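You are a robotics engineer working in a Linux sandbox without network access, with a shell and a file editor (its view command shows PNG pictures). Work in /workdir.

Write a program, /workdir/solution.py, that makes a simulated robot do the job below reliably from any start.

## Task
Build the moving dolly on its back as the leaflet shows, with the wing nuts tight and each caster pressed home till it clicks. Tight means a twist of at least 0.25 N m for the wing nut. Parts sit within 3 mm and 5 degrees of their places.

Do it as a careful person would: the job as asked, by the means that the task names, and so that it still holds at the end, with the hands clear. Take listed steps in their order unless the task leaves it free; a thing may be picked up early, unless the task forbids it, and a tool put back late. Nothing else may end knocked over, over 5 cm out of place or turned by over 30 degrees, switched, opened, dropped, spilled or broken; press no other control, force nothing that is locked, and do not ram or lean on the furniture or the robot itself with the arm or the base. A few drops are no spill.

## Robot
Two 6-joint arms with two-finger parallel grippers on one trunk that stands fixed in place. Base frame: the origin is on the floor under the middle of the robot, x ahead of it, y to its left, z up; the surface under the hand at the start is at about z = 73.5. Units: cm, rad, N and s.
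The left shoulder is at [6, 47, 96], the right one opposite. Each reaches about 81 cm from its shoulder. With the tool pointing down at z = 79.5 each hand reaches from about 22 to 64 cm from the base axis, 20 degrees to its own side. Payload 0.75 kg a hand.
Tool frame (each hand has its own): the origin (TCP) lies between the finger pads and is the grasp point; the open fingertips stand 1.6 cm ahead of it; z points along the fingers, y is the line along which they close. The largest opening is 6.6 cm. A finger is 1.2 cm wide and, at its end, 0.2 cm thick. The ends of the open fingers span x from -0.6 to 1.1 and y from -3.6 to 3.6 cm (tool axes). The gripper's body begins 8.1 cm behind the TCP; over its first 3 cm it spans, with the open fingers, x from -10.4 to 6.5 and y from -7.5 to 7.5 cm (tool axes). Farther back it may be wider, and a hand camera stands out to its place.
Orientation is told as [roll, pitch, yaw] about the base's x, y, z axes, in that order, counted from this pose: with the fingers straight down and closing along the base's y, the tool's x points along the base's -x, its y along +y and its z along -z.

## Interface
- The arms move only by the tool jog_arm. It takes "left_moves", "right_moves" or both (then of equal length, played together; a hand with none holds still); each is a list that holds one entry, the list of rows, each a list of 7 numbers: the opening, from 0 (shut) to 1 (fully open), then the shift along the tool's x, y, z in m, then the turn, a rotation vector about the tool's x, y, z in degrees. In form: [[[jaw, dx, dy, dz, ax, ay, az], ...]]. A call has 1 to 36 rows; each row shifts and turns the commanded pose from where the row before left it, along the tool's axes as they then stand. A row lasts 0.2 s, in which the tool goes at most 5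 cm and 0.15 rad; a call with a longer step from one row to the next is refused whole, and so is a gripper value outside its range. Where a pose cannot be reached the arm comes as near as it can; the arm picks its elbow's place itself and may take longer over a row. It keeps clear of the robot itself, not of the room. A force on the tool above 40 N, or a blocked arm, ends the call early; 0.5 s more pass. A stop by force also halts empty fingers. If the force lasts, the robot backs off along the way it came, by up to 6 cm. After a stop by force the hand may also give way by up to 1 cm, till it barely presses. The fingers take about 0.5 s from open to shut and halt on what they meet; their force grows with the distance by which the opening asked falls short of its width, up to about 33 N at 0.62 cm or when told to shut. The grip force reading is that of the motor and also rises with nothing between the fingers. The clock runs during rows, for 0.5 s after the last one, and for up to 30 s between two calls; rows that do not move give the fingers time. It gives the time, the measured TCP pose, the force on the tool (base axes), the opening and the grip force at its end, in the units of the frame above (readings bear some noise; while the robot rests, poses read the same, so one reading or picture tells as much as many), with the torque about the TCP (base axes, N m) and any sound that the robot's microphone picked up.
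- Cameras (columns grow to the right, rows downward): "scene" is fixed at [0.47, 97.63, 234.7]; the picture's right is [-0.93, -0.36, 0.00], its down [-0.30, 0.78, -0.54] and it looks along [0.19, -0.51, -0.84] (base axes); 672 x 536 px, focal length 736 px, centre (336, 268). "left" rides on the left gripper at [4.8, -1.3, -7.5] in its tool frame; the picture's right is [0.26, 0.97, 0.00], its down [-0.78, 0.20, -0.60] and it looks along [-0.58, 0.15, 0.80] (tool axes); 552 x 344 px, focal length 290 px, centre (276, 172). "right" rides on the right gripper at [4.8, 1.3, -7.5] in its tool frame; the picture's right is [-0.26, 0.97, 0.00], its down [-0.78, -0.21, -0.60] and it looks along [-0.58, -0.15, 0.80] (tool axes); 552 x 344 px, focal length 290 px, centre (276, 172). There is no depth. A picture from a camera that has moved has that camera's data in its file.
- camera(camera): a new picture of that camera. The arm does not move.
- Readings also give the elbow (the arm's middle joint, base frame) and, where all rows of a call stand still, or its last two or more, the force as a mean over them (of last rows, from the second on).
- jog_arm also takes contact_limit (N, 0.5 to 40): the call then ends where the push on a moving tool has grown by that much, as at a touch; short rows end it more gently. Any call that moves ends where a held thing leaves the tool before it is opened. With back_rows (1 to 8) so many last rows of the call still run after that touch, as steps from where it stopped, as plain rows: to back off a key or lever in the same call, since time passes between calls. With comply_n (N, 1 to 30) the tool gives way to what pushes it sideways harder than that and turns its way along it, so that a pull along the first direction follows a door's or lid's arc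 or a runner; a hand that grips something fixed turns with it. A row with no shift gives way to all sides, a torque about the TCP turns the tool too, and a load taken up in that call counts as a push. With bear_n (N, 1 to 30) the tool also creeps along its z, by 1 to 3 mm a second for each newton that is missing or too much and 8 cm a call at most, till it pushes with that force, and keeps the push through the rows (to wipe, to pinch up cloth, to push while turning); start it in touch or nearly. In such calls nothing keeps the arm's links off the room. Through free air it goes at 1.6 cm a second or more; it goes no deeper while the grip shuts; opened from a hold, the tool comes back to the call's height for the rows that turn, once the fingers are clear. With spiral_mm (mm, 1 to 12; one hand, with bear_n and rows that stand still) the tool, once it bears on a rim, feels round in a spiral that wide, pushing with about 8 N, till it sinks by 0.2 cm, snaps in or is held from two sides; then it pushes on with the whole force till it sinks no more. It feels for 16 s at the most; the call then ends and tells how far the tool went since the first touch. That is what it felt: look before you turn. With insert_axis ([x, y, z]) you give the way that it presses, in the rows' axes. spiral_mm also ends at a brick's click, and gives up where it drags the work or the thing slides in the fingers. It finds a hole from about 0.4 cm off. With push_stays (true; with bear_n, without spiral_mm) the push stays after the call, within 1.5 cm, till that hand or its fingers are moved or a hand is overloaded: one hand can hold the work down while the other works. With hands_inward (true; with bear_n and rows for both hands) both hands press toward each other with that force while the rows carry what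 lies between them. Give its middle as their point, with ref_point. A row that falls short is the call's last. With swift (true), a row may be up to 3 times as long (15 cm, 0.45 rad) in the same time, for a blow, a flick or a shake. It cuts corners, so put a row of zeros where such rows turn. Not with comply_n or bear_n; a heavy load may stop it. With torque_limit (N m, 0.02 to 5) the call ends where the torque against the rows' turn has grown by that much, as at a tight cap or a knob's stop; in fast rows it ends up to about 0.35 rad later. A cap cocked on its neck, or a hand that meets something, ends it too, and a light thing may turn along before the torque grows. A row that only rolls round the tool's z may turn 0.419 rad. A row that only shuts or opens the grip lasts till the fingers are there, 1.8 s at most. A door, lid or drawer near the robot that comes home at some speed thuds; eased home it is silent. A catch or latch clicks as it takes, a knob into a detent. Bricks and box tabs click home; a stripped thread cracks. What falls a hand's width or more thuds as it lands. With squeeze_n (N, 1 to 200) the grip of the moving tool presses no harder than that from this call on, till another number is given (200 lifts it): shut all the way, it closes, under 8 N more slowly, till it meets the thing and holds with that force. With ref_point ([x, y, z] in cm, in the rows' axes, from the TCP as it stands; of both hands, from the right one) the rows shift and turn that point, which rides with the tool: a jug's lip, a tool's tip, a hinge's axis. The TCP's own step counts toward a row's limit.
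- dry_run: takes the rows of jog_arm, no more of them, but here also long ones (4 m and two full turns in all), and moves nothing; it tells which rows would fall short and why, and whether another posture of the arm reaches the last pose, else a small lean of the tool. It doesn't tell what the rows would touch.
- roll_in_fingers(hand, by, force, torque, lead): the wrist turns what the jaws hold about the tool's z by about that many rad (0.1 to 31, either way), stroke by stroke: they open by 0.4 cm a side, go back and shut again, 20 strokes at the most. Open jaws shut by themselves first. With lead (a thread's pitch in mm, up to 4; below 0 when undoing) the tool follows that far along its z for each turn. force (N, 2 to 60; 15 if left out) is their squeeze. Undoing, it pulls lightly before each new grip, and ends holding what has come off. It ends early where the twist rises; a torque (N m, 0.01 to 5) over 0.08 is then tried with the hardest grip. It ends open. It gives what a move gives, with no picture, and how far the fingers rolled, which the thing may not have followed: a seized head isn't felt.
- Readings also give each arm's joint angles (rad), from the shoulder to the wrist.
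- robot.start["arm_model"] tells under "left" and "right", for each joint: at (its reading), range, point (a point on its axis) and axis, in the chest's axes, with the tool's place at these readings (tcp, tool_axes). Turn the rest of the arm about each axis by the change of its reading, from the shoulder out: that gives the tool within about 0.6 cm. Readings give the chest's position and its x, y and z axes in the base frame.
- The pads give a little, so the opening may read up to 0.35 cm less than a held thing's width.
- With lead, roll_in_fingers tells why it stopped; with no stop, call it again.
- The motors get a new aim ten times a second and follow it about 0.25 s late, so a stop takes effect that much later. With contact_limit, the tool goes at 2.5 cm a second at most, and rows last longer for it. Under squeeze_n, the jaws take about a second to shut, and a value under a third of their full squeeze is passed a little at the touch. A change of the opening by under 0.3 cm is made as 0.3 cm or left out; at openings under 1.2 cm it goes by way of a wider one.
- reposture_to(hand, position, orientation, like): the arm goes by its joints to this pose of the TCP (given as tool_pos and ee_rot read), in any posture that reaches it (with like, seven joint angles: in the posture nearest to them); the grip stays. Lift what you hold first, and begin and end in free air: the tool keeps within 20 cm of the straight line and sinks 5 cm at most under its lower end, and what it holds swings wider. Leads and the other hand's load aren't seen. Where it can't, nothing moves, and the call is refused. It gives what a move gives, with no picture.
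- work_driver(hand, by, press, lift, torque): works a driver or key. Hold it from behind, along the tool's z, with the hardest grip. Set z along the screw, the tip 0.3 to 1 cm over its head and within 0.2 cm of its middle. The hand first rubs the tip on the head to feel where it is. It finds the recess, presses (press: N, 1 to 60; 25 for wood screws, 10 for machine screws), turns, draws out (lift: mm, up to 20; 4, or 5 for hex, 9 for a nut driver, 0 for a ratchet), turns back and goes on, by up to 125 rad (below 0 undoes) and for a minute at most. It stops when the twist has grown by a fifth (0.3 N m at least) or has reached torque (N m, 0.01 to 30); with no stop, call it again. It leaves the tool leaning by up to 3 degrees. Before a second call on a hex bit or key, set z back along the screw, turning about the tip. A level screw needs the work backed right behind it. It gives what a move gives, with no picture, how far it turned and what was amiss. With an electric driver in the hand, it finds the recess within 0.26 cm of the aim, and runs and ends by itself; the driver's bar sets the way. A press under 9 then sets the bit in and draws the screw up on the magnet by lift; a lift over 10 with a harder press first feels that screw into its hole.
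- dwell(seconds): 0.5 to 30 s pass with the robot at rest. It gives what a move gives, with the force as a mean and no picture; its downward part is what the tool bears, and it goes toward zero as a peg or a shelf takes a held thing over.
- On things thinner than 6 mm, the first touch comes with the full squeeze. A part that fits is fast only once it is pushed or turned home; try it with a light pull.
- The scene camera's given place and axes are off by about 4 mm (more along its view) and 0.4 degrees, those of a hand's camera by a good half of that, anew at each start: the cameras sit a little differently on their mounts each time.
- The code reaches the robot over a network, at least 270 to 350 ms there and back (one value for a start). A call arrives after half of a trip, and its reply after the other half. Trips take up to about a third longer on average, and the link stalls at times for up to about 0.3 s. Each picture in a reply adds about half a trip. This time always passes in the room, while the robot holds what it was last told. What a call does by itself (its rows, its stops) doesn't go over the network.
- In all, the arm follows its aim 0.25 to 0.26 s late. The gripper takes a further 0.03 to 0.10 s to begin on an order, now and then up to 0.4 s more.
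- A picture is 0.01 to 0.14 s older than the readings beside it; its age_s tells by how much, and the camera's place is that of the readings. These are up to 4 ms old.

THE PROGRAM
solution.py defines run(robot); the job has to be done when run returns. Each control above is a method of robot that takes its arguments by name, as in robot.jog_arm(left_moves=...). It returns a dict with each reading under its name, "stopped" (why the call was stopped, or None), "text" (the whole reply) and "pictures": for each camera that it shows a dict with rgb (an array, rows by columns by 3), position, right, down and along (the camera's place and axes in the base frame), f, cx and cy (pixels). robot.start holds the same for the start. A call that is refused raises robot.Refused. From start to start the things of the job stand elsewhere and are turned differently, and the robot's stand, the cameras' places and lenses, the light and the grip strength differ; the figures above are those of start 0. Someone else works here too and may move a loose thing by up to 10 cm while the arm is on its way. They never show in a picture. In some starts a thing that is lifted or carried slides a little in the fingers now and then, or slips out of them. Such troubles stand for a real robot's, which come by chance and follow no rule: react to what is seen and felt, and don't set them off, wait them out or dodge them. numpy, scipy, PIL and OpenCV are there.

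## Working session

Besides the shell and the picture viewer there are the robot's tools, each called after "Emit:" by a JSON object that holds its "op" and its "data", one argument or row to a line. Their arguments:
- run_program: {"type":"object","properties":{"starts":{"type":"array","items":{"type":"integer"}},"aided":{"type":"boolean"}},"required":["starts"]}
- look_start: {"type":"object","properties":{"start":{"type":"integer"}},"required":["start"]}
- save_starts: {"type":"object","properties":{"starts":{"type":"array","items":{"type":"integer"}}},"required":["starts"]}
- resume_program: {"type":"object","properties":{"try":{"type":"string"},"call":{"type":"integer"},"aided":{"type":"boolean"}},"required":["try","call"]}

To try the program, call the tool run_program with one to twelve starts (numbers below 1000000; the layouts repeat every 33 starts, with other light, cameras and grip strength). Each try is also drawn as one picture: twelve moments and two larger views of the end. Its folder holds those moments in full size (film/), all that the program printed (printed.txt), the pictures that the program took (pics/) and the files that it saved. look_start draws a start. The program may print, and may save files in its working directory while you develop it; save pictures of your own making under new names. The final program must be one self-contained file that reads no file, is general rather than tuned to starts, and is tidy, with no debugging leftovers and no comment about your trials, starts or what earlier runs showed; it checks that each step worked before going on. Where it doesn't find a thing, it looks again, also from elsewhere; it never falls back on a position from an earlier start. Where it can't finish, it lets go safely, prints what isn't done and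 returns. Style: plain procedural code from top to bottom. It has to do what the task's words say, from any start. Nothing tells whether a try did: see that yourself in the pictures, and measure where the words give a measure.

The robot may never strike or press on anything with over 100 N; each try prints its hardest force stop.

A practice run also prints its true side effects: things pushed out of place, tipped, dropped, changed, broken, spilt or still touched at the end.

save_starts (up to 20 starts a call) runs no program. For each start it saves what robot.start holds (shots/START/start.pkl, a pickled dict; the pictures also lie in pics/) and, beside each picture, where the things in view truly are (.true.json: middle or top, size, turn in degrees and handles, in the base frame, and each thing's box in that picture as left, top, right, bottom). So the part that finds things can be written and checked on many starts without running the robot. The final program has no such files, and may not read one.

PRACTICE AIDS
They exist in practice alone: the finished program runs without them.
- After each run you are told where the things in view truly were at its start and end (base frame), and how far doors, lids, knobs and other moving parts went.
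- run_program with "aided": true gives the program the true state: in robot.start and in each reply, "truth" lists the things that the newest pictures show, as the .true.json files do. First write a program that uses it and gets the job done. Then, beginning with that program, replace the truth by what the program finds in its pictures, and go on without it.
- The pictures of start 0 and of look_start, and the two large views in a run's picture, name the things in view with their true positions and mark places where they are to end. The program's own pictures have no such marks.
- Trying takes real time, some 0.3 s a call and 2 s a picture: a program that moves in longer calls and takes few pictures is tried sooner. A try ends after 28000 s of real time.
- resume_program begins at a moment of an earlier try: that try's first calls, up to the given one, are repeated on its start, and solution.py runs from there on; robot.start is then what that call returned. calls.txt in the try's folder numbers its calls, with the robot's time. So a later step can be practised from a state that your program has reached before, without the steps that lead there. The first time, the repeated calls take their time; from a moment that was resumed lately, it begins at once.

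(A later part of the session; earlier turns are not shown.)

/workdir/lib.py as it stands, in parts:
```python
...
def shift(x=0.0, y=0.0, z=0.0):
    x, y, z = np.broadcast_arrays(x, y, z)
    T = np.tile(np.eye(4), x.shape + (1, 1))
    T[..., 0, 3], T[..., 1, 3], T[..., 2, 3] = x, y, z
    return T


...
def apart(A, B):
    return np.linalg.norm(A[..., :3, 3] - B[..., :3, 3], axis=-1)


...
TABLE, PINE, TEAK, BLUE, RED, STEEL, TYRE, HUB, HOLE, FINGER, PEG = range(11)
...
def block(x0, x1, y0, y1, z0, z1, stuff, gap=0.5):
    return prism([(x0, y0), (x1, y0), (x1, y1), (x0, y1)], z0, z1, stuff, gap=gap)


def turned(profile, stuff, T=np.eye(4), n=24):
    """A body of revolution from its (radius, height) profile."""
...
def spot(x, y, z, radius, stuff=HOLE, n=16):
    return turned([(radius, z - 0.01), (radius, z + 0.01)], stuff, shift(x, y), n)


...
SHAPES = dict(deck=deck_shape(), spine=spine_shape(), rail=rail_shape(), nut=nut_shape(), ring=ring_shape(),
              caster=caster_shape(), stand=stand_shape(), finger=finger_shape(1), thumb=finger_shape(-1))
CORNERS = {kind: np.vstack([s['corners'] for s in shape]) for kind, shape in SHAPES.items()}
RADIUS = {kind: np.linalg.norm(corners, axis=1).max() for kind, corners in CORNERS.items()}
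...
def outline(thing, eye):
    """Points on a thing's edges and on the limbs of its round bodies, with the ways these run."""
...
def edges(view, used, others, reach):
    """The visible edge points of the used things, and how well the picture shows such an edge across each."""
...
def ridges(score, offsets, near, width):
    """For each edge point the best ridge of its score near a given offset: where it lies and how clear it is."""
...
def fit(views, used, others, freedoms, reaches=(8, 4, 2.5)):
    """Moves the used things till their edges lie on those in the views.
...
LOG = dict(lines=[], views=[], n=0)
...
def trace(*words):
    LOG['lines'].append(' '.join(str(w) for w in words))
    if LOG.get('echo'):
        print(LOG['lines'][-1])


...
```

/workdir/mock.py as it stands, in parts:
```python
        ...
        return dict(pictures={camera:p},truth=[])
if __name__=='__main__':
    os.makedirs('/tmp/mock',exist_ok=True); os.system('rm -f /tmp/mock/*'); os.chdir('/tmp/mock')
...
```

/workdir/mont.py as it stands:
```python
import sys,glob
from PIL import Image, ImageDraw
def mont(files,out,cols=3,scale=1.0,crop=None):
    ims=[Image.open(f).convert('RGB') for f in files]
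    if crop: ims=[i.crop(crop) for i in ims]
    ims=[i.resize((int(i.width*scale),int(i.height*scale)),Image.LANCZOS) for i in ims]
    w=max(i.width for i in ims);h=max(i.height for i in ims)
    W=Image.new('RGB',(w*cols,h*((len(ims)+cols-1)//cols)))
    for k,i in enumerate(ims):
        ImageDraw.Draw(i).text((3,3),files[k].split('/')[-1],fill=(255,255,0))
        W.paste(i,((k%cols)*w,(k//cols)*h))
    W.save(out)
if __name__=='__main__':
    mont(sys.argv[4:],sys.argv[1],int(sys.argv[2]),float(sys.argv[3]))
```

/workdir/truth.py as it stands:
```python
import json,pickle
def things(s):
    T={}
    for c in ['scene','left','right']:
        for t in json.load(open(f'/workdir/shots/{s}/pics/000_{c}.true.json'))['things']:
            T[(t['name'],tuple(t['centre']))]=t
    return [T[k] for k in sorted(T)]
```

```bash
cd /workdir && grep -n '' runs/016_start12/trace.txt | sed -n '/STATE calibrated/,/STATE rail1 call/p' | cut -c1-210
```

```text
72:STATE calibrated call 34
73:PLAN spine [29.7  5.8 74.3] left 2 0.8 lean 10
74:travel left 0 0 1.55 11
75:   l81 [29.04 4.30 80.20] off[-0.47 -0.08 0.32] w6.60/0 F[-3 8 2] Mz0.04 [1.1 -0.8] 
76:view 17 refit spine 1.00/154
77:moved [ 0.12 -0.24 -0.05  0.   -0.   -0.01]
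78:   l83 [29.63 4.50 78.15] off[0.18 -0.36 0.38] w4.40/0 F[0 -2 3] Mz0.00 [1.1 1.2] 
79:view 18 refit spine 0.97/91
80:moved [-0.03  0.02 -0.03 -0.    0.   -0.  ]
81:   l85 [29.54 5.08 76.61] off[0.02 -0.04 0.05] w4.40/0 F[1 -3 2] Mz0.06 [0.7 1.0] 
82:nudged [ 0.1   0.08 -0.06]
83:   l87 [29.43 5.32 75.34] off[-0.04 0.14 -0.05] w4.40/0 F[-3 7 3] Mz0.07 [1.1 -1.0] 
84:nudged [-0.03  0.11 -0.05]
85:   l88 [29.52 5.21 75.34] off[-0.02 0.07 0.01] w2.92/32 F[-4 8 3] Mz0.00 [1.1 -1.0] 
86:   l90 [29.50 5.28 79.80] off[-0.00 0.10 -0.16] w2.92/33 F[0 -2 -6] Mz-0.04 [-0.9 -1.0] 
87:view 19 grip spine 0.91/64
88:slid [-0.048, 0.065, 0.048, 0.007, -0.001, 0.003]
89:seat costs [inf 0.5]
90:travel left 89 0.25 0.83 35
91:   l98 [47.45 5.12 81.74] off[0.15 -0.13 0.68] w2.92/33 F[2 -2 1] Mz-0.06 [1.0 1.2] 
92:view 20 grip spine 0.92/64
93:slid [0.0, -0.011, -0.009, -0.002, 0.001, -0.001]
94:view 21 assembly deck 1.00/36
95:deck moved [-0.06, -0.031, -0.027, 0.0, -0.0, 0.004]
96:   l100 [47.37 5.24 79.45] off[0.21 0.11 0.29] w2.92/33 F[-6 5 1] Mz-0.05 [1.1 0.2] 
97:view 22 grip spine 0.91/64
98:slid [0.024, -0.006, -0.013, -0.002, -0.002, 0.001]
99:view 23 assembly deck 0.00/0
100:deck moved [0.0, -0.0, 0.0, 0.0, -0.0, 0.0]
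101:   l102 [47.44 4.85 79.35] off[0.04 -0.03 0.09] w2.92/33 F[-8 10 0] Mz0.04 [1.0 -0.5] 
102:nudged [ 0.12 -0.13  0.22]
103:   l103 [47.40 4.89 79.10] off[0.09 -0.08 0.16] w2.92/33 F[5 -4 -0] Mz-0.05 [0.6 1.1] 
104:nudged [ 0.09 -0.09  0.17]
105:   l104 [47.31 5.00 78.76] off[0.00 0.00 0.00] w2.92/33 F[4 -4 -1] Mz-0.04 [0.4 1.0] 
106:nudged [-0.    0.02 -0.02]
107:STATE spine0 lined call 50
108:   l106 [47.27 4.90 78.23] off[0.03 -0.03 0.23] w2.92/33 F[4 -3 9] Mz-0.10 [1.6 2.0] 
109:nudged [-0.03 -0.1   0.25]
110:lower [-0.096, 0.035, 1.043, 0.004, -0.001, -0.002] 8.2
111:   l110 [47.17 5.00 77.22] off[0.25 -0.20 -0.03] w2.92/33 F[-1 1 2] Mz0.02 [1.1 1.2] the left tool went since the first touch: [-0.09, 0.1, -1.02] | stopped in row 3 (left hand): it sank and bears again, or
112:lower [0.01, 0.124, 0.033, 0.001, -0.001, -0.007] 0.4
113:   l112 [47.17 4.99 77.22] off[0.01 -0.01 0.00] w4.02/0 F[0 -0 0] Mz-0.01 [0.3 0.1] 
114:   l113 [47.26 5.53 81.84] off[0.13 -0.29 0.21] w4.02/0 F[10 -9 -3] Mz0.07 [-0.9 1.0] 
115:view 24 assembly deck 0.91/69
116:deck moved [-0.041, -0.015, -0.024, 0.0, -0.001, 0.001]
117:view 25 refit spine 0.96/101
118:moved [-0.06  0.11  0.08  0.   -0.01 -0.  ]
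119:      truth [('deck', [47.5, 4.7, 76.1], -85.0, 0), ('pine', [47.4, 4.7, 76.1], 95.0, 0)]
120:RESULT [-0.099, 0.096, 0.103, 0.003, -0.007, -0.005]
121:STATE spine0 call 56
122:PLAN rail [45.4 34.5 73.5] left 0 6.0 lean 0
123:travel left 0 0.25 2.0 15
124:   l119 [45.49 34.75 81.58] off[0.04 -0.03 0.29] w6.60/0 F[1 -1 2] Mz0.01 [0.9 1.1] 
125:view 26 refit rail 0.91/145
126:moved [ 0.04 -0.17  0.07  0.01 -0.   -0.01]
127:   l121 [45.53 34.68 79.77] off[0.09 0.22 0.10] w6.00/0 F[2 -0 3] Mz0.03 [1.0 1.1] 
128:view 27 refit rail 0.94/143
129:moved [ 0.   -0.05  0.05 -0.    0.    0.  ]
130:   l123 [45.46 34.44 78.53] off[0.03 -0.01 0.08] w6.00/0 F[2 0 3] Mz0.02 [1.0 1.1] 
131:nudged [ 0.03 -0.01  0.07]
132:   l124 [45.40 34.37 77.03] off[0.00 0.00 0.00] w6.00/0 F[2 -0 4] Mz-0.01 [1.1 1.2] 
133:nudged [-0.05 -0.08 -0.13]
134:   l126 [45.39 34.39 77.00] off[0.04 -0.01 0.05] w4.56/33 F[4 -1 9] Mz0.07 [1.4 1.7] 
135:   l128 [45.32 34.34 81.37] off[-0.06 -0.03 -0.15] w4.56/33 F[1 -0 -8] Mz0.01 [-1.0 -1.0] 
136:view 28 grip rail 0.90/131
137:slid [0.013, -0.056, 0.023, 0.0, -0.006, -0.001]
138:travel left 82 0.25 0.52 18
139:   l133 [29.08 -2.04 79.53] off[-0.12 0.03 0.00] w4.56/33 F[-3 8 -1] Mz0.03 [0.8 -0.9] 
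140:   l134 [29.50 -2.09 77.85] off[-0.06 0.14 -0.03] w4.56/33 F[-5 10 -1] Mz-0.04 [0.7 -1.1] 
141:   l136 [29.47 -2.28 77.05] off[-0.02 0.06 0.06] w4.56/33 F[-4 10 0] Mz-0.05 [1.0 -1.0] 
142:nudged [-0.05 -0.01  0.06]
143:   l137 [29.48 -2.55 77.17] off[-0.00 0.00 0.00] w5.76/0 F[-5 10 0] Mz-0.02 [0.7 -1.1] 
144:   l138 [29.19 -2.57 81.31] off[-0.22 0.01 -0.34] w5.76/0 F[1 -3 -5] Mz0.02 [-1.0 -1.0] 
145:view 29 refit rail 0.92/145
146:moved [-0.04  0.14  0.09  0.    0.    0.01]
147:PLAN rail [29.49 -2.14 73.59] right 0 0.5 lean 0
148:travel left 0 0 2.0 26
149:   l146 [27.13 51.52 100.49] off[0.24 -0.45 0.44] w6.56/0 F[6 1 0] Mz-0.02 [-1.1 1.0] 
150:travel right 0 0 2.0 24
151:   r151 [29.31 -1.84 81.70] off[-0.19 -0.14 0.00] w6.60/0 F[-4 -8 1] Mz0.01 [1.0 -1.0] 
152:view 30 refit rail 0.90/145
153:moved [-0.1   0.22  0.11 -0.01  0.    0.01]
154:   r153 [29.73 -2.04 79.94] off[0.14 0.04 0.16] w6.00/0 F[0 1 3] Mz-0.02 [1.0 1.0] 
155:view 31 refit rail 0.93/141
156:moved [ 0.02  0.05  0.03  0.   -0.   -0.  ]
157:   r155 [29.73 -2.10 78.40] off[0.24 0.15 0.19] w6.00/0 F[1 1 3] Mz0.06 [1.0 1.1] 
158:nudged [ 0.17  0.04 -0.16]
159:   r157 [29.58 -2.16 77.24] off[0.04 0.02 0.09] w6.00/0 F[1 1 2] Mz0.06 [0.8 0.9] 
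160:nudged [ 0.02 -0.02 -0.02]
161:   r158 [29.55 -2.17 77.19] off[0.03 0.04 0.03] w4.56/33 F[2 4 8] Mz0.04 [1.4 1.7] 
162:   r160 [29.43 -2.19 81.46] off[-0.03 -0.05 -0.21] w4.56/33 F[0 1 -8] Mz0.02 [-1.0 -1.1] 
163:view 32 grip rail 0.88/133
164:slid [-0.032, 0.008, 0.064, 0.003, -0.004, 0.002]
165:seat costs [0.5 0.5]
166:travel right 0 0.25 1.67 15
167:   r164 [48.37 -12.25 85.13] off[-0.17 -0.14 -0.03] w4.56/33 F[-11 -8 -3] Mz0.00 [1.0 -1.0] 
168:view 33 grip rail 0.78/133
169:slid [-0.012, -0.0, 0.001, -0.001, 0.0, 0.0]
170:view 34 assembly deck 1.00/4 spine 0.95/75
171:deck moved [-0.082, 0.035, -0.025, -0.0, -0.0, 0.003]
172:   r166 [48.77 -11.83 83.86] off[-0.04 -0.07 0.09] w4.56/33 F[-11 -8 -2] Mz-0.02 [0.9 -1.1] 
173:view 35 grip rail 0.81/133
174:slid [-0.001, 0.0, -0.0, 0.0, -0.0, -0.0]
175:view 36 assembly deck 1.00/4 spine 0.92/71
176:deck moved [-0.013, 0.008, -0.038, -0.0, -0.0, -0.0]
177:   r168 [48.67 -11.85 82.99] off[0.05 0.04 0.06] w4.56/33 F[3 2 -1] Mz0.00 [0.6 1.0] 
178:nudged [0.1  0.13 0.15]
179:   r170 [48.58 -11.94 82.63] off[0.03 0.03 0.05] w4.56/32 F[4 3 0] Mz0.02 [0.8 1.1] 
180:nudged [ 0.    0.04 -0.01]
181:STATE rail0 lined call 87
182:   r172 [48.58 -11.92 82.34] off[0.01 0.01 0.64] w4.56/33 F[-14 -12 7] Mz-0.01 [1.6 1.2] 
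183:nudged [-0.01  0.06  0.65]
184:lower [-0.054, -0.002, 3.605, 0.005, 0.007, 0.01] 5.9
185:   r182 [48.30 -12.00 81.72] off[-0.35 -0.13 0.02] w4.56/33 F[-1 0 3] Mz-0.04 [1.2 1.4] the right tool went since the first touch: [-0.29, -0.09, -0.62] | stopped in row 3 (right hand): it sank and bears ag
186:lower [-0.036, -0.291, 2.984, 0.003, 0.018, 0.013] 2.0
187:   r183 [48.30 -12.01 81.72] off[0.20 0.15 0.64] w4.56/33 F[6 4 8] Mz0.07 [1.4 1.9] 
188:lower [-0.03, -0.293, 2.984, 0.003, 0.019, 0.013] 6.9
189:   r186 [48.28 -11.99 81.72] off[0.12 0.09 0.42] w5.56/0 F[1 2 0] Mz0.04 [0.3 0.5] 
190:   r187 [48.18 -12.12 85.98] off[-0.13 -0.05 -0.49] w5.56/0 F[1 1 -4] Mz-0.04 [-1.0 -1.1] 
191:view 37 assembly deck 0.37/24 spine 0.90/91
192:deck moved [0.001, 0.017, -0.037, -0.0, -0.0, 0.001]
193:view 38 refit rail 0.43/143
194:moved [ 0.32 -0.42  0.02 -0.   -0.   -0.  ]
195:      truth [('deck', [47.5, 4.7, 76.1], -85.0, 0), ('rail', [48.5, -11.8, 80.4], -84.0, 9)]
196:RESULT [-0.001, -0.028, -0.002, 0.0, 0.0, -0.001]
197:STATE rail0 call 94
198:PLAN rail [46.4 44.4 73.5] left 0 1.8 lean 0
199:travel right 0 0 2.0 29
200:   r196 [27.23 -52.20 100.48] off[0.36 -0.11 0.48] w6.56/0 F[6 -0 1] Mz0.01 [-1.0 1.1] 
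201:travel left 0 0 2.0 12
202:   l199 [46.59 44.48 81.22] off[0.00 0.18 0.00] w6.56/0 F[-5 0 2] Mz-0.04 [1.0 -1.0] 
203:view 39 refit rail 0.89/145
204:moved [ 0.01  0.08  0.09 -0.01 -0.   -0.  ]
205:   l201 [46.66 44.51 79.93] off[0.10 0.10 0.20] w5.96/0 F[2 -1 3] Mz0.06 [1.0 1.2] 
206:view 40 refit rail 0.92/143
207:moved [-0.02  0.04  0.05  0.   -0.    0.  ]
208:   l203 [46.42 44.20 78.43] off[0.02 -0.02 0.05] w5.96/0 F[1 -0 2] Mz0.03 [0.9 0.9] 
209:nudged [-0.11 -0.17 -0.05]
210:   l204 [46.43 44.19 77.16] off[-0.11 -0.17 -0.00] w5.96/0 F[-5 1 2] Mz0.07 [1.0 -1.1] 
211:nudged [-0.12 -0.18 -0.02]
212:   l205 [46.51 44.30 77.08] off[-0.00 -0.07 0.00] w5.96/0 F[-7 1 3] Mz0.07 [1.0 -1.2] 
213:nudged [-0.04 -0.07 -0.1 ]
214:   l207 [46.55 44.34 77.06] off[-0.00 -0.00 -0.00] w4.56/33 F[-8 0 3] Mz0.08 [1.1 -1.1] 
215:   l208 [46.48 44.38 81.61] off[-0.11 0.03 -0.13] w4.56/32 F[0 1 -8] Mz-0.03 [-1.0 -1.1] 
216:view 41 grip rail 0.90/133
217:slid [-0.013, -0.028, 0.003, 0.002, 0.002, 0.001]
218:seat costs [4.7 inf]
219:travel left 0 0.25 1.42 27
220:   l215 [45.83 21.19 84.83] off[0.11 0.09 0.00] w4.56/33 F[-8 4 -3] Mz-0.03 [0.8 -1.1] 
221:view 42 grip rail 0.69/131
222:slid [0.115, 0.042, 0.207, 0.001, 0.038, 0.007]
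223:view 43 assembly deck 1.00/4 spine 0.92/73 rail 0.00/0
224:deck moved [0.066, -0.04, -0.07, 0.0, 0.001, -0.005]
225:   l217 [45.64 21.27 83.85] off[0.04 0.04 0.13] w4.56/33 F[-7 4 -1] Mz-0.02 [1.0 -0.9] 
226:view 44 grip rail 0.68/131
227:slid [0.009, -0.0, 0.014, -0.001, -0.001, -0.0]
228:view 45 assembly deck 1.00/5 spine 0.91/69 rail 0.00/0
229:deck moved [0.016, 0.035, -0.077, 0.001, 0.001, 0.0]
230:   l219 [45.68 21.17 83.13] off[0.02 0.02 0.17] w4.56/33 F[-7 4 0] Mz-0.01 [1.1 -0.8] 
231:nudged [ 0.06 -0.01  0.19]
232:STATE rail1 lined call 110
233:   l222 [45.94 21.20 81.94] off[0.32 0.05 0.17] w4.56/33 F[3 -0 2] Mz-0.03 [1.1 1.3] 
234:nudged [ 0.39 -0.02  0.16]
235:lower [0.051, 0.387, 3.116, 0.017, -0.011, 0.001] 1.3
236:   l223 [45.89 21.17 81.71] off[0.30 -0.00 0.28] w4.56/33 F[2 -1 1] Mz-0.01 [1.0 1.2] 
237:lower [0.076, 0.326, 2.886, 0.017, -0.011, -0.001] 0.0
238:   l225 [45.81 21.19 80.77] off[0.23 0.03 0.24] w4.56/33 F[2 -1 1] Mz-0.01 [1.0 1.2] 
239:lower [0.049, 0.242, 1.947, 0.015, -0.011, -0.001] 0.1
240:   l226 [45.75 21.15 79.76] off[0.20 -0.02 0.16] w4.56/33 F[1 0 1] Mz-0.03 [1.1 1.1] 
241:lower [0.075, 0.168, 0.938, 0.011, -0.009, -0.002] 0.6
242:   l228 [45.77 21.09 79.43] off[0.21 -0.08 0.69] w4.56/33 F[-2 0 10] Mz0.01 [1.6 1.6] 
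243:lower [0.144, 0.197, 0.609, 0.015, -0.011, -0.0] 8.8
244:   l230 [45.77 21.08 79.10] off[0.13 -0.03 0.21] w5.56/0 F[1 -0 3] Mz-0.03 [1.0 1.1] 
245:   l231 [45.60 21.19 83.43] off[-0.11 0.05 -0.15] w5.56/0 F[0 0 -4] Mz0.03 [-0.8 -1.0] 
246:view 46 assembly deck 0.72/25 spine 0.94/80 rail 0.00/0
247:deck moved [-0.026, -0.014, -0.083, 0.001, 0.0, 0.0]
248:view 47 refit rail 0.77/135
249:moved [ 0.04 -0.19  0.05 -0.01  0.    0.01]
250:      truth [('deck', [47.5, 4.7, 76.1], -85.0, 0), ('rail', [46.1, 21.2, 77.5], -85.0, 0)]
251:RESULT [0.065, -0.168, 0.06, -0.008, 0.002, 0.009]
252:STATE rail1 call 119
```

View /workdir/runs/016_start12/film.png

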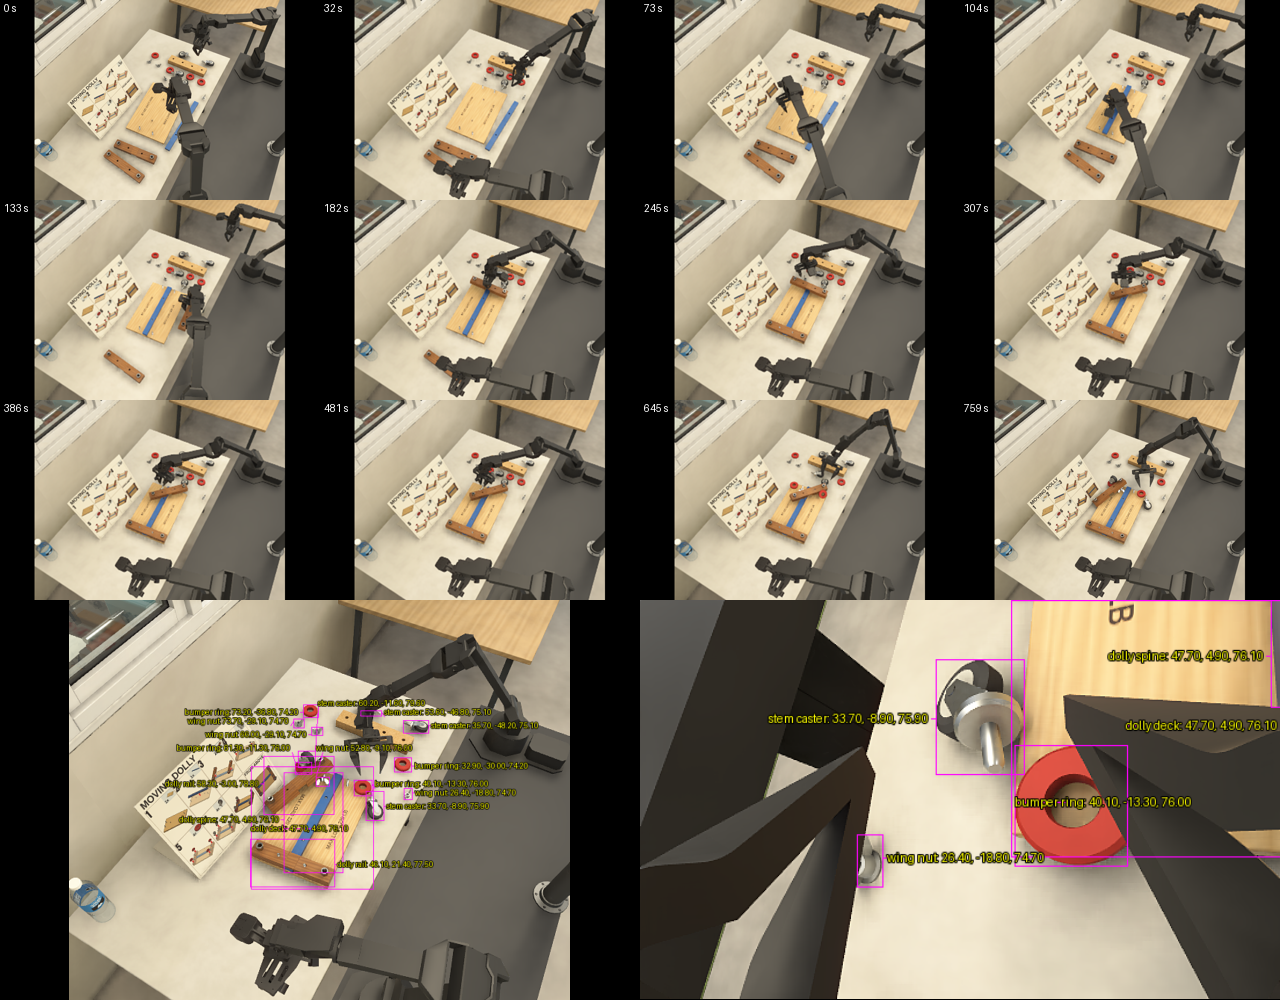

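```bash
cd /workdir && grep -n '' runs/016_start3/trace.txt | sed -n '/STATE spine0 lined/,/STATE spine0 call/p;/STATE rail0 lined/,/STATE rail0 call/p;/STATE rail1 lined/,$p' | cut -c1-200 | grep -v 'view .* assembly\|^[0-9]*:slid\|travel ' | sed 's/^[0-9]*://' | head -210
```

```text
STATE spine0 lined call 51
   l111 [47.35 3.75 77.94] off[0.06 -0.06 0.30] w2.92/30 F[3 -1 1] Mz-0.03 [1.0 1.2] 
nudged [-0.04 -0.02  0.1 ]
lower [-0.026, 0.037, 0.886, 0.008, -0.009, -0.003] 0.2
   l112 [47.34 3.74 77.74] off[0.10 -0.09 0.43] w2.92/30 F[0 1 1] Mz0.01 [1.0 1.1] 
lower [-0.036, 0.048, 0.686, 0.008, -0.009, -0.003] -0.1
   l113 [47.32 3.74 77.05] off[0.02 -0.02 0.31] w2.92/30 F[-6 7 4] Mz-0.06 [1.3 1.0] 
lower [-0.033, 0.071, -0.006, 0.009, -0.011, -0.004] 3.0
   l116 [47.31 3.72 77.05] off[0.03 -0.05 0.23] w4.03/0 F[-4 2 0] Mz-0.02 [0.5 -0.1] 
   l117 [47.22 4.53 81.01] off[-0.12 0.01 -0.46] w4.03/0 F[10 -9 -3] Mz0.04 [-0.9 0.6] 
deck moved [0.087, 0.028, -0.017, 0.0, -0.0, -0.0]
view 25 refit spine 0.97/96
moved [-0.15  0.04  0.07  0.   -0.   -0.  ]
      truth [('deck', [47.0, 3.0, 76.1], -90.0, 0), ('pine', [46.9, 3.0, 76.1], 90.0, 0)]
RESULT [-0.063, 0.065, 0.088, 0.002, -0.005, -0.005]
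STATE spine0 call 58
STATE rail0 lined call 93
   r183 [47.91 -13.32 82.54] off[-0.11 -0.08 0.63] w4.57/30 F[-18 -13 10] Mz-0.08 [1.9 1.2] 
nudged [0.01 0.03 0.76]
lower [0.029, -0.01, 3.719, 0.008, 0.01, -0.007] 9.0
   r191 [47.65 -13.48 79.02] off[-0.07 0.17 -1.18] w4.57/30 F[4 4 5] Mz0.04 [1.3 1.7] the right tool went since the first touch: [-0.22, -0.18, -3.5] | stopped in row 3 (right hand): it sank and b
lower [-0.101, 0.267, 0.203, 0.013, 0.001, -0.003] 4.0
   r192 [47.65 -13.48 79.02] off[0.19 0.17 0.59] w4.57/30 F[5 3 6] Mz0.05 [1.4 1.8] 
lower [-0.094, 0.263, 0.204, 0.012, -0.001, -0.003] 5.4
   r193 [47.66 -13.47 79.02] off[0.22 0.19 0.80] w4.57/30 F[-1 -2 6] Mz0.04 [1.4 1.5] 
lower [-0.084, 0.253, 0.204, 0.012, -0.001, -0.003] 5.7
   r194 [47.70 -13.45 79.02] off[0.26 0.21 1.00] w4.57/30 F[-1 -1 8] Mz-0.02 [1.5 1.5] 
lower [-0.068, 0.206, 0.203, 0.01, -0.001, -0.002] 7.1
   r195 [47.69 -13.47 78.86] off[0.16 0.13 0.65] w5.54/0 F[-4 -4 2] Mz0.00 [1.0 -0.1] 
   r197 [47.71 -13.49 83.40] off[-0.12 -0.06 -0.22] w5.54/0 F[-1 0 -5] Mz-0.02 [-1.0 -1.2] 
deck moved [-0.018, 0.004, -0.008, -0.0, 0.0, 0.001]
view 38 refit rail 0.76/141
moved [-0.11 -0.    0.04 -0.01 -0.   -0.  ]
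      truth [('deck', [47.0, 3.0, 76.1], -90.0, 0), ('rail', [47.0, -13.6, 77.5], 90.0, 0)]
RESULT [-0.132, 0.01, 0.033, -0.009, -0.0, -0.002]
STATE rail0 call 102
STATE rail1 lined call 117
   l229 [46.82 20.04 82.37] off[-0.01 -0.05 0.74] w4.57/30 F[-5 3 14] Mz0.05 [2.0 1.9] 
nudged [ 0.   -0.03  0.74]
lower [0.027, 0.006, 3.698, 0.003, 0.001, -0.006] 13.5
   l239 [47.11 19.85 78.83] off[0.62 -0.45 -1.26] w4.57/30 F[-3 2 0] Mz-0.02 [1.1 0.8] the left tool went since the first touch: [0.29, -0.17, -3.54] | stopped in row 3 (left hand): it sank and be
lower [0.243, 0.297, 0.151, 0.006, -0.004, -0.015] -0.3
   l240 [47.11 19.87 78.83] off[0.00 0.00 0.00] w5.54/0 F[-2 2 1] Mz-0.01 [0.8 -0.1] 
   l242 [47.10 19.89 83.56] off[0.03 -0.02 -0.03] w5.54/0 F[1 -1 -4] Mz0.03 [-0.9 -0.9] 
deck moved [0.131, 0.031, -0.092, 0.0, 0.001, -0.0]
view 47 refit rail 0.78/141
moved [ 0.21  0.07  0.04 -0.01  0.   -0.  ]
      truth [('deck', [47.0, 3.0, 76.1], -90.0, 0), ('rail', [47.1, 19.5, 77.5], -90.0, 0)]
RESULT [0.076, 0.029, 0.051, -0.009, 0.001, -0.003]
STATE rail1 call 123
PLAN nut [ 54.2 -48.   73.5] right 0 0.7 lean 0
   l250 [27.08 52.04 99.99] off[0.09 0.02 -0.00] w6.55/0 F[5 1 1] Mz0.01 [-1.0 1.1] 
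   r254 [54.24 -47.80 79.46] off[-0.07 0.06 0.04] w6.55/0 F[-8 -0 2] Mz0.05 [1.0 -1.1] 
view 48 refit nut 0.89/63
moved [-0.28  0.67  0.01 -0.   -0.   -0.01]
   r256 [54.66 -47.99 78.20] off[-0.21 -0.04 0.11] w3.06/0 F[-8 0 2] Mz-0.04 [1.0 -1.1] 
view 49 refit nut 0.91/62
moved [-0.03  0.02  0.   -0.   -0.   -0.  ]
   r259 [54.96 -47.76 77.03] off[0.16 -0.00 0.34] w3.06/0 F[2 0 2] Mz-0.04 [1.0 1.0] 
nudged [0.08 0.01 0.22]
   r260 [54.78 -47.83 75.28] off[-0.14 0.00 -0.09] w3.06/0 F[-7 0 4] Mz-0.06 [1.1 -0.9] 
nudged [-0.12 -0.06 -0.23]
   r262 [54.92 -47.84 75.49] off[0.01 -0.07 -0.05] w3.06/0 F[-7 0 0] Mz-0.04 [0.6 -1.1] 
nudged [ 0.02 -0.07 -0.02]
   r263 [54.94 -47.86 75.51] off[-0.00 -0.02 0.00] w1.51/30 F[-3 0 0] Mz-0.02 [0.6 -0.1] 
   r265 [54.98 -47.80 79.97] off[0.03 0.00 -0.10] w1.51/30 F[-1 -1 -5] Mz0.04 [-0.9 -1.1] 
view 50 grip nut 0.76/49
seat costs [14.  13.2 12.4 11.6 11.1 10.5  9.6  8.6  7.8  7.   6.1  5.3  4.5  3.7  2.9  2.1  1.3  0.7  2.   3.3  inf 17.9 15.8 14.8]
   r275 [51.45 -13.25 83.58] off[0.03 -0.04 0.01] w1.51/30 F[-11 -8 -0] Mz-0.03 [1.0 -1.0] 
view 51 grip nut 0.80/76
deck moved [0.011, 0.058, -0.044, 0.001, -0.0, -0.001]
   r277 [51.67 -13.30 82.27] off[0.08 0.06 0.24] w1.51/30 F[2 2 3] Mz-0.01 [1.0 1.2] 
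view 53 grip nut 0.74/77
deck moved [0.006, -0.014, -0.025, 0.001, -0.0, -0.0]
   r279 [51.57 -13.39 81.31] off[-0.00 -0.00 0.07] w1.51/30 F[2 2 3] Mz0.00 [1.0 1.2] 
nudged [ 0.01 -0.02  0.06]
STATE nut0 lined call 140
   r281 [51.56 -13.44 80.69] off[0.02 0.01 0.37] w1.51/31 F[-2 -2 8] Mz0.01 [1.4 1.4] 
nudged [-0.01 -0.08  0.29]
lower [-0.01, 0.076, 0.876, -0.003, -0.002, 0.005] 4.7
   r285 [51.83 -13.54 80.63] off[0.19 -0.10 0.23] w1.51/30 F[-2 -2 7] Mz0.03 [1.5 1.5] 
started [-0.018, 0.031, 0.819, 0.009, 0.036, 2.55] 4.5
   r287 [51.53 -13.33 80.27] off[0.05 0.03 0.06] w5.83/0 F[-2 -2 0] Mz0.00 [0.5 -0.1] 
STATE nut0 on call 143
deck moved [0.01, -0.153, 0.059, -0.0, -0.0, 0.007]
view 56 nut nut 0.75/86
nut [0.011, 0.043, 0.766, 0.001, 0.004, 2.557] 1
      truth [('deck', [47.0, 3.0, 76.1], -90.0, 0), (' nut', [51.2, -13.6, 79.9], -48.0, 0)]
   r289 [51.48 -13.34 80.74] off[-0.21 0.01 -0.17] w5.83/0 F[-10 -7 1] Mz0.01 [1.0 -0.8] 
nudged [-0.22  0.01 -0.18]
   r290 [51.67 -13.36 81.01] off[-0.02 -0.01 0.10] w5.83/0 F[-11 -9 1] Mz-0.03 [1.1 -0.7] 
nudged [-0.03 -0.    0.09]
   r292 [51.77 -13.28 81.57] off[0.00 0.00 0.00] w5.83/0 F[-10 -8 -0] Mz0.02 [0.8 -1.0] 
   r294 [52.03 -13.31 81.67] off[0.12 0.09 0.00] w5.83/0 F[4 3 1] Mz-0.02 [0.5 1.0] 
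   r298 [52.03 -13.59 81.54] off[-0.01 -0.30 -0.00] w2.74/0 F[-10 -8 1] Mz0.00 [1.0 -1.0] 
turned 3.881
   r302 [51.88 -13.54 81.40] off[-0.05 -0.03 0.00] w5.83/0 F[-10 -6 0] Mz-0.04 [0.9 -0.7] 
   r305 [52.11 -13.71 81.49] off[0.24 -0.33 0.00] w2.70/1 F[-1 -0 1] Mz0.07 [0.7 0.5] 
turned 3.865
   r308 [51.95 -13.52 81.51] off[0.04 -0.05 -0.00] w5.80/0 F[3 1 0] Mz-0.01 [0.3 0.5] 
   r312 [52.00 -13.52 81.48] off[-0.01 -0.15 -0.00] w2.77/0 F[-7 -6 1] Mz0.01 [0.9 -0.5] 
turned 3.885
deck moved [-0.051, 0.137, -0.028, 0.002, -0.0, -0.007]
view 58 nut nut 0.73/84
nut [-0.001, 0.019, 0.713, 0.001, -0.002, -0.85] 1
      truth [('deck', [47.0, 3.0, 76.1], -90.0, 0), (' nut', [51.2, -13.6, 79.7], 117.0, 0)]
   r314 [51.98 -13.40 81.29] off[0.25 -0.07 0.39] w2.77/0 F[5 3 2] Mz0.04 [0.6 1.1] 
nudged [ 0.27 -0.06  0.45]
   r316 [51.71 -13.30 80.85] off[-0.00 0.00 0.00] w2.77/0 F[6 4 1] Mz0.06 [0.2 1.0] 
nudged [0.   0.04 0.01]
   r317 [51.61 -13.38 80.82] off[-0.09 -0.07 -0.24] w2.77/0 F[-7 -5 -1] Mz0.00 [0.4 -1.0] 
   r320 [51.53 -13.37 80.85] off[0.02 0.06 -0.02] w5.80/0 F[-3 -2 -1] Mz-0.04 [0.2 -0.6] 
   r323 [51.71 -13.50 80.94] off[-0.11 -0.08 0.00] w2.66/0 F[-10 -7 -0] Mz0.07 [0.6 -1.1] 
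turned 3.879
   r326 [51.51 -13.37 80.87] off[0.00 0.00 0.00] w5.80/0 F[-4 -3 -0] Mz-0.02 [0.4 -0.6] 
   r330 [51.65 -13.45 80.69] off[-0.00 0.00 0.00] w2.70/0 F[6 5 -1] Mz0.05 [-0.2 0.6] 
turned 3.878
   r333 [51.53 -13.37 80.79] off[0.03 0.03 -0.02] w5.80/0 F[4 2 0] Mz-0.06 [0.1 0.5] 
   r336 [51.62 -13.40 80.80] off[-0.08 -0.06 0.00] w2.70/0 F[-3 -2 -1] Mz0.03 [0.1 -0.8] 
turned 3.873
deck moved [0.036, 0.024, -0.035, 0.0, -0.0, -0.001]
view 60 nut nut 0.78/74
nut [-0.023, 0.015, 0.543, 0.001, -0.0, -0.944] 1
      truth [('deck', [47.0, 3.0, 76.1], -90.0, 0), (' nut', [51.2, -13.6, 79.5], -68.0, 0)]
   r341 [51.47 -13.41 80.75] off[-0.03 -0.02 0.00] w5.80/0 F[-4 -2 -2] Mz-0.01 [-0.0 -1.0] 
   r344 [51.64 -13.41 80.80] off[-0.04 0.00 0.00] w2.70/0 F[-1 -0 0] Mz0.09 [0.4 -0.0] 
turned 3.874
   r347 [51.51 -13.44 80.80] off[-0.00 -0.00 0.00] w5.80/0 F[-2 -2 -0] Mz-0.02 [0.3 -0.4] 
   r351 [51.65 -13.37 80.76] off[-0.00 0.00 0.00] w2.66/0 F[2 2 -0] Mz0.05 [0.1 0.3] 
turned 3.876
   r354 [51.51 -13.37 80.79] off[-0.01 0.01 0.00] w5.76/0 F[-2 -2 -0] Mz-0.03 [0.3 -0.4] 
   r358 [51.79 -13.39 81.00] off[-0.04 -0.04 0.12] w2.66/0 F[0 -0 1] Mz0.07 [0.7 0.6] 
turned 3.865
deck moved [-0.04, -0.001, -0.03, 0.001, -0.0, -0.001]
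view 62 nut nut 0.67/75
nut [-0.027, 0.03, 0.343, -0.001, -0.001, -1.059] 6
      truth [('deck', [47.0, 3.0, 76.1], -90.0, 0), (' nut', [51.2, -13.6, 79.3], 100.0, 0)]
   r362 [51.58 -13.25 80.96] off[-0.02 0.03 0.00] w5.76/0 F[-2 -1 0] Mz-0.02 [0.6 0.3] 
   r364 [51.72 -13.36 80.88] off[-0.02 -0.01 0.00] w2.66/0 F[4 2 0] Mz-0.01 [0.1 0.4] stopped in row 6 (right hand): the torque grew by the amount asked
turned 0.925
STATE snug call 177
   r365 [51.72 -13.35 80.87] off[-0.04 -0.03 -0.00] w2.66/0 F[2 2 1] Mz-0.01 [0.4 0.7] 
q 0.958
      truth [('deck', [46.9, 3.0, 76.1], -90.0, 0), (' nut', [51.1, -13.7, 79.3], 77.0, 0)]
   r367 [51.72 -13.35 80.87] off[-0.02 -0.02 -0.00] w2.66/0 F[2 1 0] Mz0.01 [0.4 0.5] 
q 0.999
   r368 [51.72 -13.35 80.86] off[-0.02 -0.02 -0.00] w2.66/0 F[2 2 0] Mz0.03 [0.3 0.4] 
q 1.04
   r369 [51.72 -13.35 80.86] off[-0.03 -0.02 -0.00] w2.66/0 F[2 0 -0] Mz0.01 [0.2 0.1] 
q 1.075
      truth [('deck', [46.9, 3.0, 76.1], -90.0, 0), (' nut', [51.1, -13.7, 79.3], 77.0, 0)]
   r371 [51.72 -13.35 80.85] off[0.00 -0.00 -0.00] w2.66/0 F[1 1 0] Mz0.08 [0.4 0.3] 
q 1.114
   r372 [51.72 -13.35 80.86] off[0.00 -0.00 -0.00] w2.70/1 F[3 1 0] Mz0.22 [0.2 0.3] 
q 1.131
   r373 [51.72 -13.35 80.85] off[0.01 -0.02 -0.00] w2.74/2 F[2 1 0] Mz0.48 [0.2 0.3] 
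q 1.148
      truth [('deck', [46.9, 3.0, 76.1], -90.0, 0), (' nut', [51.1, -13.7, 79.3], 77.0, 0)]
   r374 [51.73 -13.33 80.85] off[0.04 -0.05 -0.00] w2.77/3 F[2 1 -0] Mz0.67 [0.1 0.0] 
q 1.162
deck moved [-0.014, -0.119, 0.022, -0.0, 0.0, 0.001]
view 64 nut nut 0.71/82
nut [-0.018, 0.1, 0.09, -0.001, 0.003, 1.613] 1
      truth [('deck', [46.9, 3.0, 76.1], -90.0, 0), (' nut', [51.1, -13.7, 79.3], 77.0, 0)]
   r376 [51.75 -13.32 80.85] off[0.01 -0.02 -0.00] w2.66/0 F[5 4 0] Mz0.00 [0.1 0.6] 
   r378 [51.75 -13.33 80.84] off[0.01 -0.02 -0.00] w5.76/0 F[3 2 1] Mz0.03 [0.5 0.8] 
   r379 [51.73 -13.31 83.70] off[-0.12 -0.09 -0.42] w5.76/0 F[1 2 -4] Mz-0.02 [-0.8 -0.9] 
RESULT [-0.018, 0.1, 0.09, -0.001, 0.003, 1.613]
STATE nut0 call 193
PLAN ring [ 51.8 -29.2  74.2] right 4 1.2 lean 10
   r386 [51.78 -28.43 80.13] off[-0.07 0.09 0.19] w6.55/0 F[-6 -4 2] Mz-0.04 [0.9 -1.0] 
view 65 refit ring 0.60/63
moved [-0.21  0.58  0.03  0.   -0.   -0.  ]
   r388 [52.32 -28.68 78.00] off[-0.06 0.03 -0.03] w6.55/0 F[-8 -4 2] Mz0.00 [1.0 -1.0] 
view 66 refit ring 0.61/65
moved [-0.   -0.    0.02  0.   -0.    0.  ]
   r390 [52.47 -28.84 76.99] off[-0.20 -0.10 0.02] w6.55/0 F[-6 -3 2] Mz-0.13 [0.8 -1.0] 
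nudged [0.09 0.01 0.13]
   r392 [52.47 -29.16 75.57] off[0.02 0.01 0.01] w6.55/0 F[2 0 1] Mz-0.09 [0.7 0.9] 
nudged [ 0.1  -0.08 -0.01]
   r394 [52.43 -29.26 75.50] off[0.07 0.04 0.09] w4.93/14 F[-1 -0 6] Mz0.03 [1.4 1.5] 
   r395 [52.55 -29.18 79.89] off[-0.09 -0.04 -0.29] w4.90/13 F[-1 -0 -5] Mz0.03 [-0.9 -1.1] 
LOST ring
take failed
PLAN ring [ 52.49 -28.91  78.65] right 8 0.7 lean 20
   r405 [53.13 -30.49 84.21] off[-0.21 -0.08 0.01] w6.59/0 F[-10 -1 1] Mz-0.03 [1.0 -1.1] 
view 67 refit ring 0.08/62
moved [-0.08  0.49  0.    0.    0.    0.  ]
take failed
PLAN ring [ 52.49 -28.91  78.65] right 8 0.7 lean 20
   r409 [53.41 -30.33 84.26] off[0.01 -0.04 -0.01] w6.59/0 F[-11 -2 0] Mz-0.04 [1.0 -1.1] 
view 68 refit ring 0.07/64
moved [-0.12  0.49  0.    0.    0.    0.  ]
take failed
PLAN ring [ 52.49 -28.91  78.65] right 8 0.7 lean 20
   r413 [53.45 -30.27 84.21] off[0.20 0.01 0.19] w6.59/0 F[9 0 -1] Mz0.06 [-0.3 1.0] 
view 69 refit ring 0.05/63
moved [-0.51  0.79  0.01  0.    0.   -0.  ]
take failed
PLAN ring [ 52.49 -28.91  78.65] right 8 0.7 lean 20
   r417 [53.28 -30.23 84.09] off[-0.02 -0.00 -0.07] w6.59/0 F[12 3 -2] Mz0.07 [-1.0 1.1] 
view 70 refit ring 0.06/63
moved [-0.08  0.35  0.    0.    0.   -0.  ]
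take failed
```

```bash
cd /workdir && python - <<'E'
from truth import things
import collections
seen=collections.defaultdict(list)
for s in range(33):
    for t in things(s):
        seen[t['name']].append((tuple(t['size']),t['centre'][2],t['tilt']))
for k,v in seen.items():
    print(k,collections.Counter(v).most_common(6))
print(things(3)[0])
E
cd runs/016_start12 && python ../../mont.py ../../v/a.png 2 0.8 f032.jpg f035.jpg f036.jpg f038.jpg
```

```text
bumper ring [(((5.6, 5.3, 1.4), 74.2, 0), 132)]
caster stand [(((6.0, 28.0, 3.4), 75.2, 0), 8)]
dolly deck [(((38.0, 25.0, 5.3), 76.1, 0), 33)]
dolly rail [(((4.6, 25.0, 4.4), 75.7, 0), 66)]
dolly spine [(((37.6, 3.0, 1.6), 74.3, 0), 32)]
stem caster [(((5.8, 3.7, 8.9), 75.1, 94), 86), (((5.8, 3.7, 8.9), 78.6, 0), 20), (((5.8, 3.7, 8.9), 75.2, 98), 19), (((5.8, 3.7, 8.9), 75.4, 102), 1), (((5.8, 3.7, 8.9), 75.2, 70), 1), (((5.8, 3.7, 8.9), 78.5, 5), 1)]
wing nut [(((4.2, 2.4, 2.5), 74.7, 0), 125)]
{'name': 'bumper ring', 'centre': [42.9, -28.9, 74.2], 'size': [5.6, 5.3, 1.4], 'yaw': -96.0, 'tilt': 0, 'foot_top_z': [73.5, 74.9], 'box': [286, 0, 346, 43]}
```

View /workdir/v/a.png

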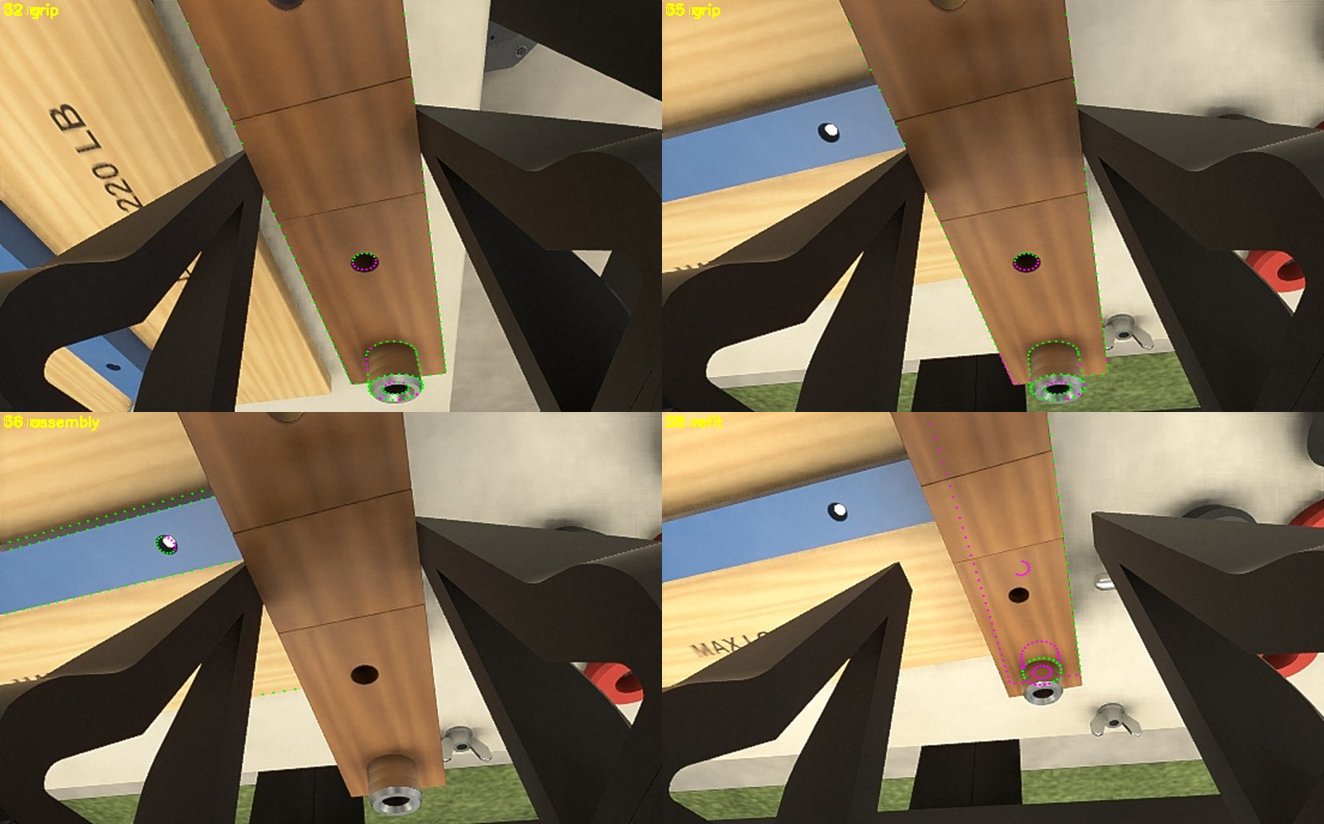

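```bash
cd /workdir && cat > bundle.py <<'E'
"""Refines shape numbers over saved views; each thing's pose in each view is free."""
import pickle,glob,sys
import numpy as np, cv2
import lib as L
from lib import *
from scipy.spatial import cKDTree
L.LOG['nosave']=True
def load(runs):
    out=[]
    for r in runs:
        for f in sorted(glob.glob(f'runs/{r}*/trace.pkl')):
            for v in pickle.load(open(f,'rb'))['views']:
                if 'png' not in v: continue
                rgb=cv2.imdecode(v['png'],1)
                v['view'].update(rgb=rgb,image=cv2.GaussianBlur(rgb.astype(np.float32),(0,0),0.6)); v['run']=f.split('/')[1]
                out.append(v)
    return out
def setshape(kind,shape):
    L.SHAPES[kind]=shape; L.CORNERS[kind]=np.vstack([s['corners'] for s in shape]); L.RADIUS[kind]=np.linalg.norm(L.CORNERS[kind],axis=1).max()
def refine(kind,maker,P,views,rounds=3,least=0.6,fixed=()):
    items=[]
    for v in views:
        for t in v['used']:
            if t['kind']==kind and t.get('match',0)>least and t.get('seen',0)>25:
                own=min([o for o in v['things'] if o['kind']==kind],key=lambda o:apart(o['T'],t['T']))
                items.append((v,dict(t),[o for o in v['things'] if o is not own and o['T'] is not None]))
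    print(kind,len(items),'views')
    names=[k for k in P if k not in fixed]
    for it in range(rounds):
        base=maker(**P); var=[maker(**{**P,k:P[k]+1e-5}) for k in names]
        H=np.eye(len(names))/0.3**2; g=np.zeros(len(names)); rs=[]; ms=[]
        for v,t,others in items:
            setshape(kind,base); view=v['view']
            fit([view],[t],others,[([t],t['T'],[.3,.3,.3,.03,.03,.03])],(6,4,2.5))
            e=edges(view,[t],others,4)
            if e is None: continue
            eye=view['T'][:3,3]; full=outline(t,eye)[0]; idx=cKDTree(full).query(e['points'])[1]
            cols=[]
            for s in var:
                L.SHAPES[kind]=s; f2=outline(t,eye)[0]
                cols.append(((f2[idx]-full[idx])/1e-5*e['pull']).sum(1) if len(f2)==len(full) else np.zeros(len(idx)))
            B=np.array(cols).T; A=np.c_[e['pull'],np.cross(e['points']-t['T'][:3,3],e['pull'])]
            at,st=ridges(e['score'],np.arange(-4.5,4.51,.5),np.zeros(len(idx)),2.0 if it<2 else 1.2)
            w=e['weight']*st/(1+(at/(1.5 if it<2 else .8))**2)**2
            AA=(A.T*w)@A+np.diag(1/np.array([.5,.5,.5,.05,.05,.05])**2); AB=(A.T*w)@B
            H+=(B.T*w)@B-AB.T@np.linalg.solve(AA,AB); g+=(B.T*w)@at-AB.T@np.linalg.solve(AA,(A.T*w)@at)
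            rs.append(np.sqrt((w*at**2).sum()/w.sum())); ms.append(t['match'])
        d=np.linalg.solve(H,g); sd=np.sqrt(np.diag(np.linalg.inv(H)))
        for k,x in zip(names,d): P[k]+=x
        print('rms %.3f match %.3f'%(np.mean(rs),np.mean(ms)),' '.join('%s=%.3f(%.3f)'%(k,P[k],s) for k,s in zip(names,sd)) if it==rounds-1 else '')
    setshape(kind,maker(**P))
    return items
def rail(half,length,top,boss_y,boss_top,boss_r,hole_r,socket_r,hole_y,notch,notch_z,cap_r):
    shape=(block(-half,half,-notch,notch,notch_z,top,TEAK)+block(-half,half,notch,length,0,top,TEAK)+block(-half,half,-length,-notch,0,top,TEAK))
    for y in (-1,1):
        shape+=spot(0,y*hole_y,top,hole_r)
        shape+=turned([(boss_r,top),(boss_r,boss_top-0.02)],TEAK,shift(0,y*boss_y))
        shape+=spot(0,y*boss_y,boss_top-0.01,cap_r,STEEL,24)+spot(0,y*boss_y,boss_top,socket_r)
    return shape
def deck(hx,hy,top,sx,sy,stop,sr,px,ptop,pr):
    shape=block(-hx,hx,-hy,hy,0,top,PINE,0.8)
    for x in (-1,1):
        shape+=turned([(pr,top),(pr,ptop-0.3),(pr-.085,ptop)],PEG,shift(x*px),12)
        for y in (-1,1): shape+=turned([(sr,top),(sr,stop)],STEEL,shift(x*sx,y*sy),12)
    return shape
def spine(hx,hy,hz,px,r):
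    return block(-hx,hx,-hy,hy,-hz,hz,BLUE)+[s for x in (-px,px) for z in (-hz,hz) for s in spot(x,0,z,r)]
if __name__=='__main__':
    V=load(['009','010','011','012','013','014','015','016'])
    print(len(V))
    refine('rail',rail,dict(half=2.28,length=12.5,top=2.67,boss_y=10.32,boss_top=4.1,boss_r=1.1,hole_r=.4,socket_r=.52,hole_y=4.2,notch=1.73,notch_z=1.6,cap_r=1.1),V,5,fixed=('half',))
    refine('deck',deck,dict(hx=19,hy=12.5,top=1.74,sx=16.65,sy=4.2,stop=5.15,sr=.33,px=8.52,ptop=2.98,pr=.365),[v for v in V if v['tag']=='sight'],4,fixed=('hx',))
    refine('spine',spine,dict(hx=18.8,hy=1.5,hz=.8,px=8.52,r=.4),[v for v in V if v['tag']!='assembly'],4,fixed=('hy',))
E
time python bundle.py
```

```text
418
rail 84 views
rms 0.384 match 0.897 
rms 0.311 match 0.945 
rms 0.218 match 0.947 
rms 0.215 match 0.946 
rms 0.214 match 0.945 length=12.492(0.013) top=2.807(0.044) boss_y=10.327(0.011) boss_top=4.208(0.044) boss_r=1.105(0.003) hole_r=0.457(0.002) socket_r=0.530(0.003) hole_y=4.180(0.004) notch=1.600(0.034) notch_z=1.656(0.066) cap_r=1.118(0.003)
deck 96 views
rms 0.431 match 0.909 
rms 0.416 match 0.926 
rms 0.302 match 0.934 
rms 0.301 match 0.935 hy=12.477(0.005) top=1.382(0.013) sx=16.611(0.004) sy=4.200(0.003) stop=4.804(0.013) sr=0.329(0.002) px=8.514(0.005) ptop=2.643(0.014) pr=0.368(0.002)
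spine 27 views
rms 0.235 match 0.958 
rms 0.186 match 0.992 
rms 0.151 match 0.994 
rms 0.151 match 0.995 hx=18.891(0.125) hz=0.810(0.093) px=8.519(0.089) r=0.431(0.004)
real	0m20.023s
user	0m18.705s
sys	0m1.161s
```

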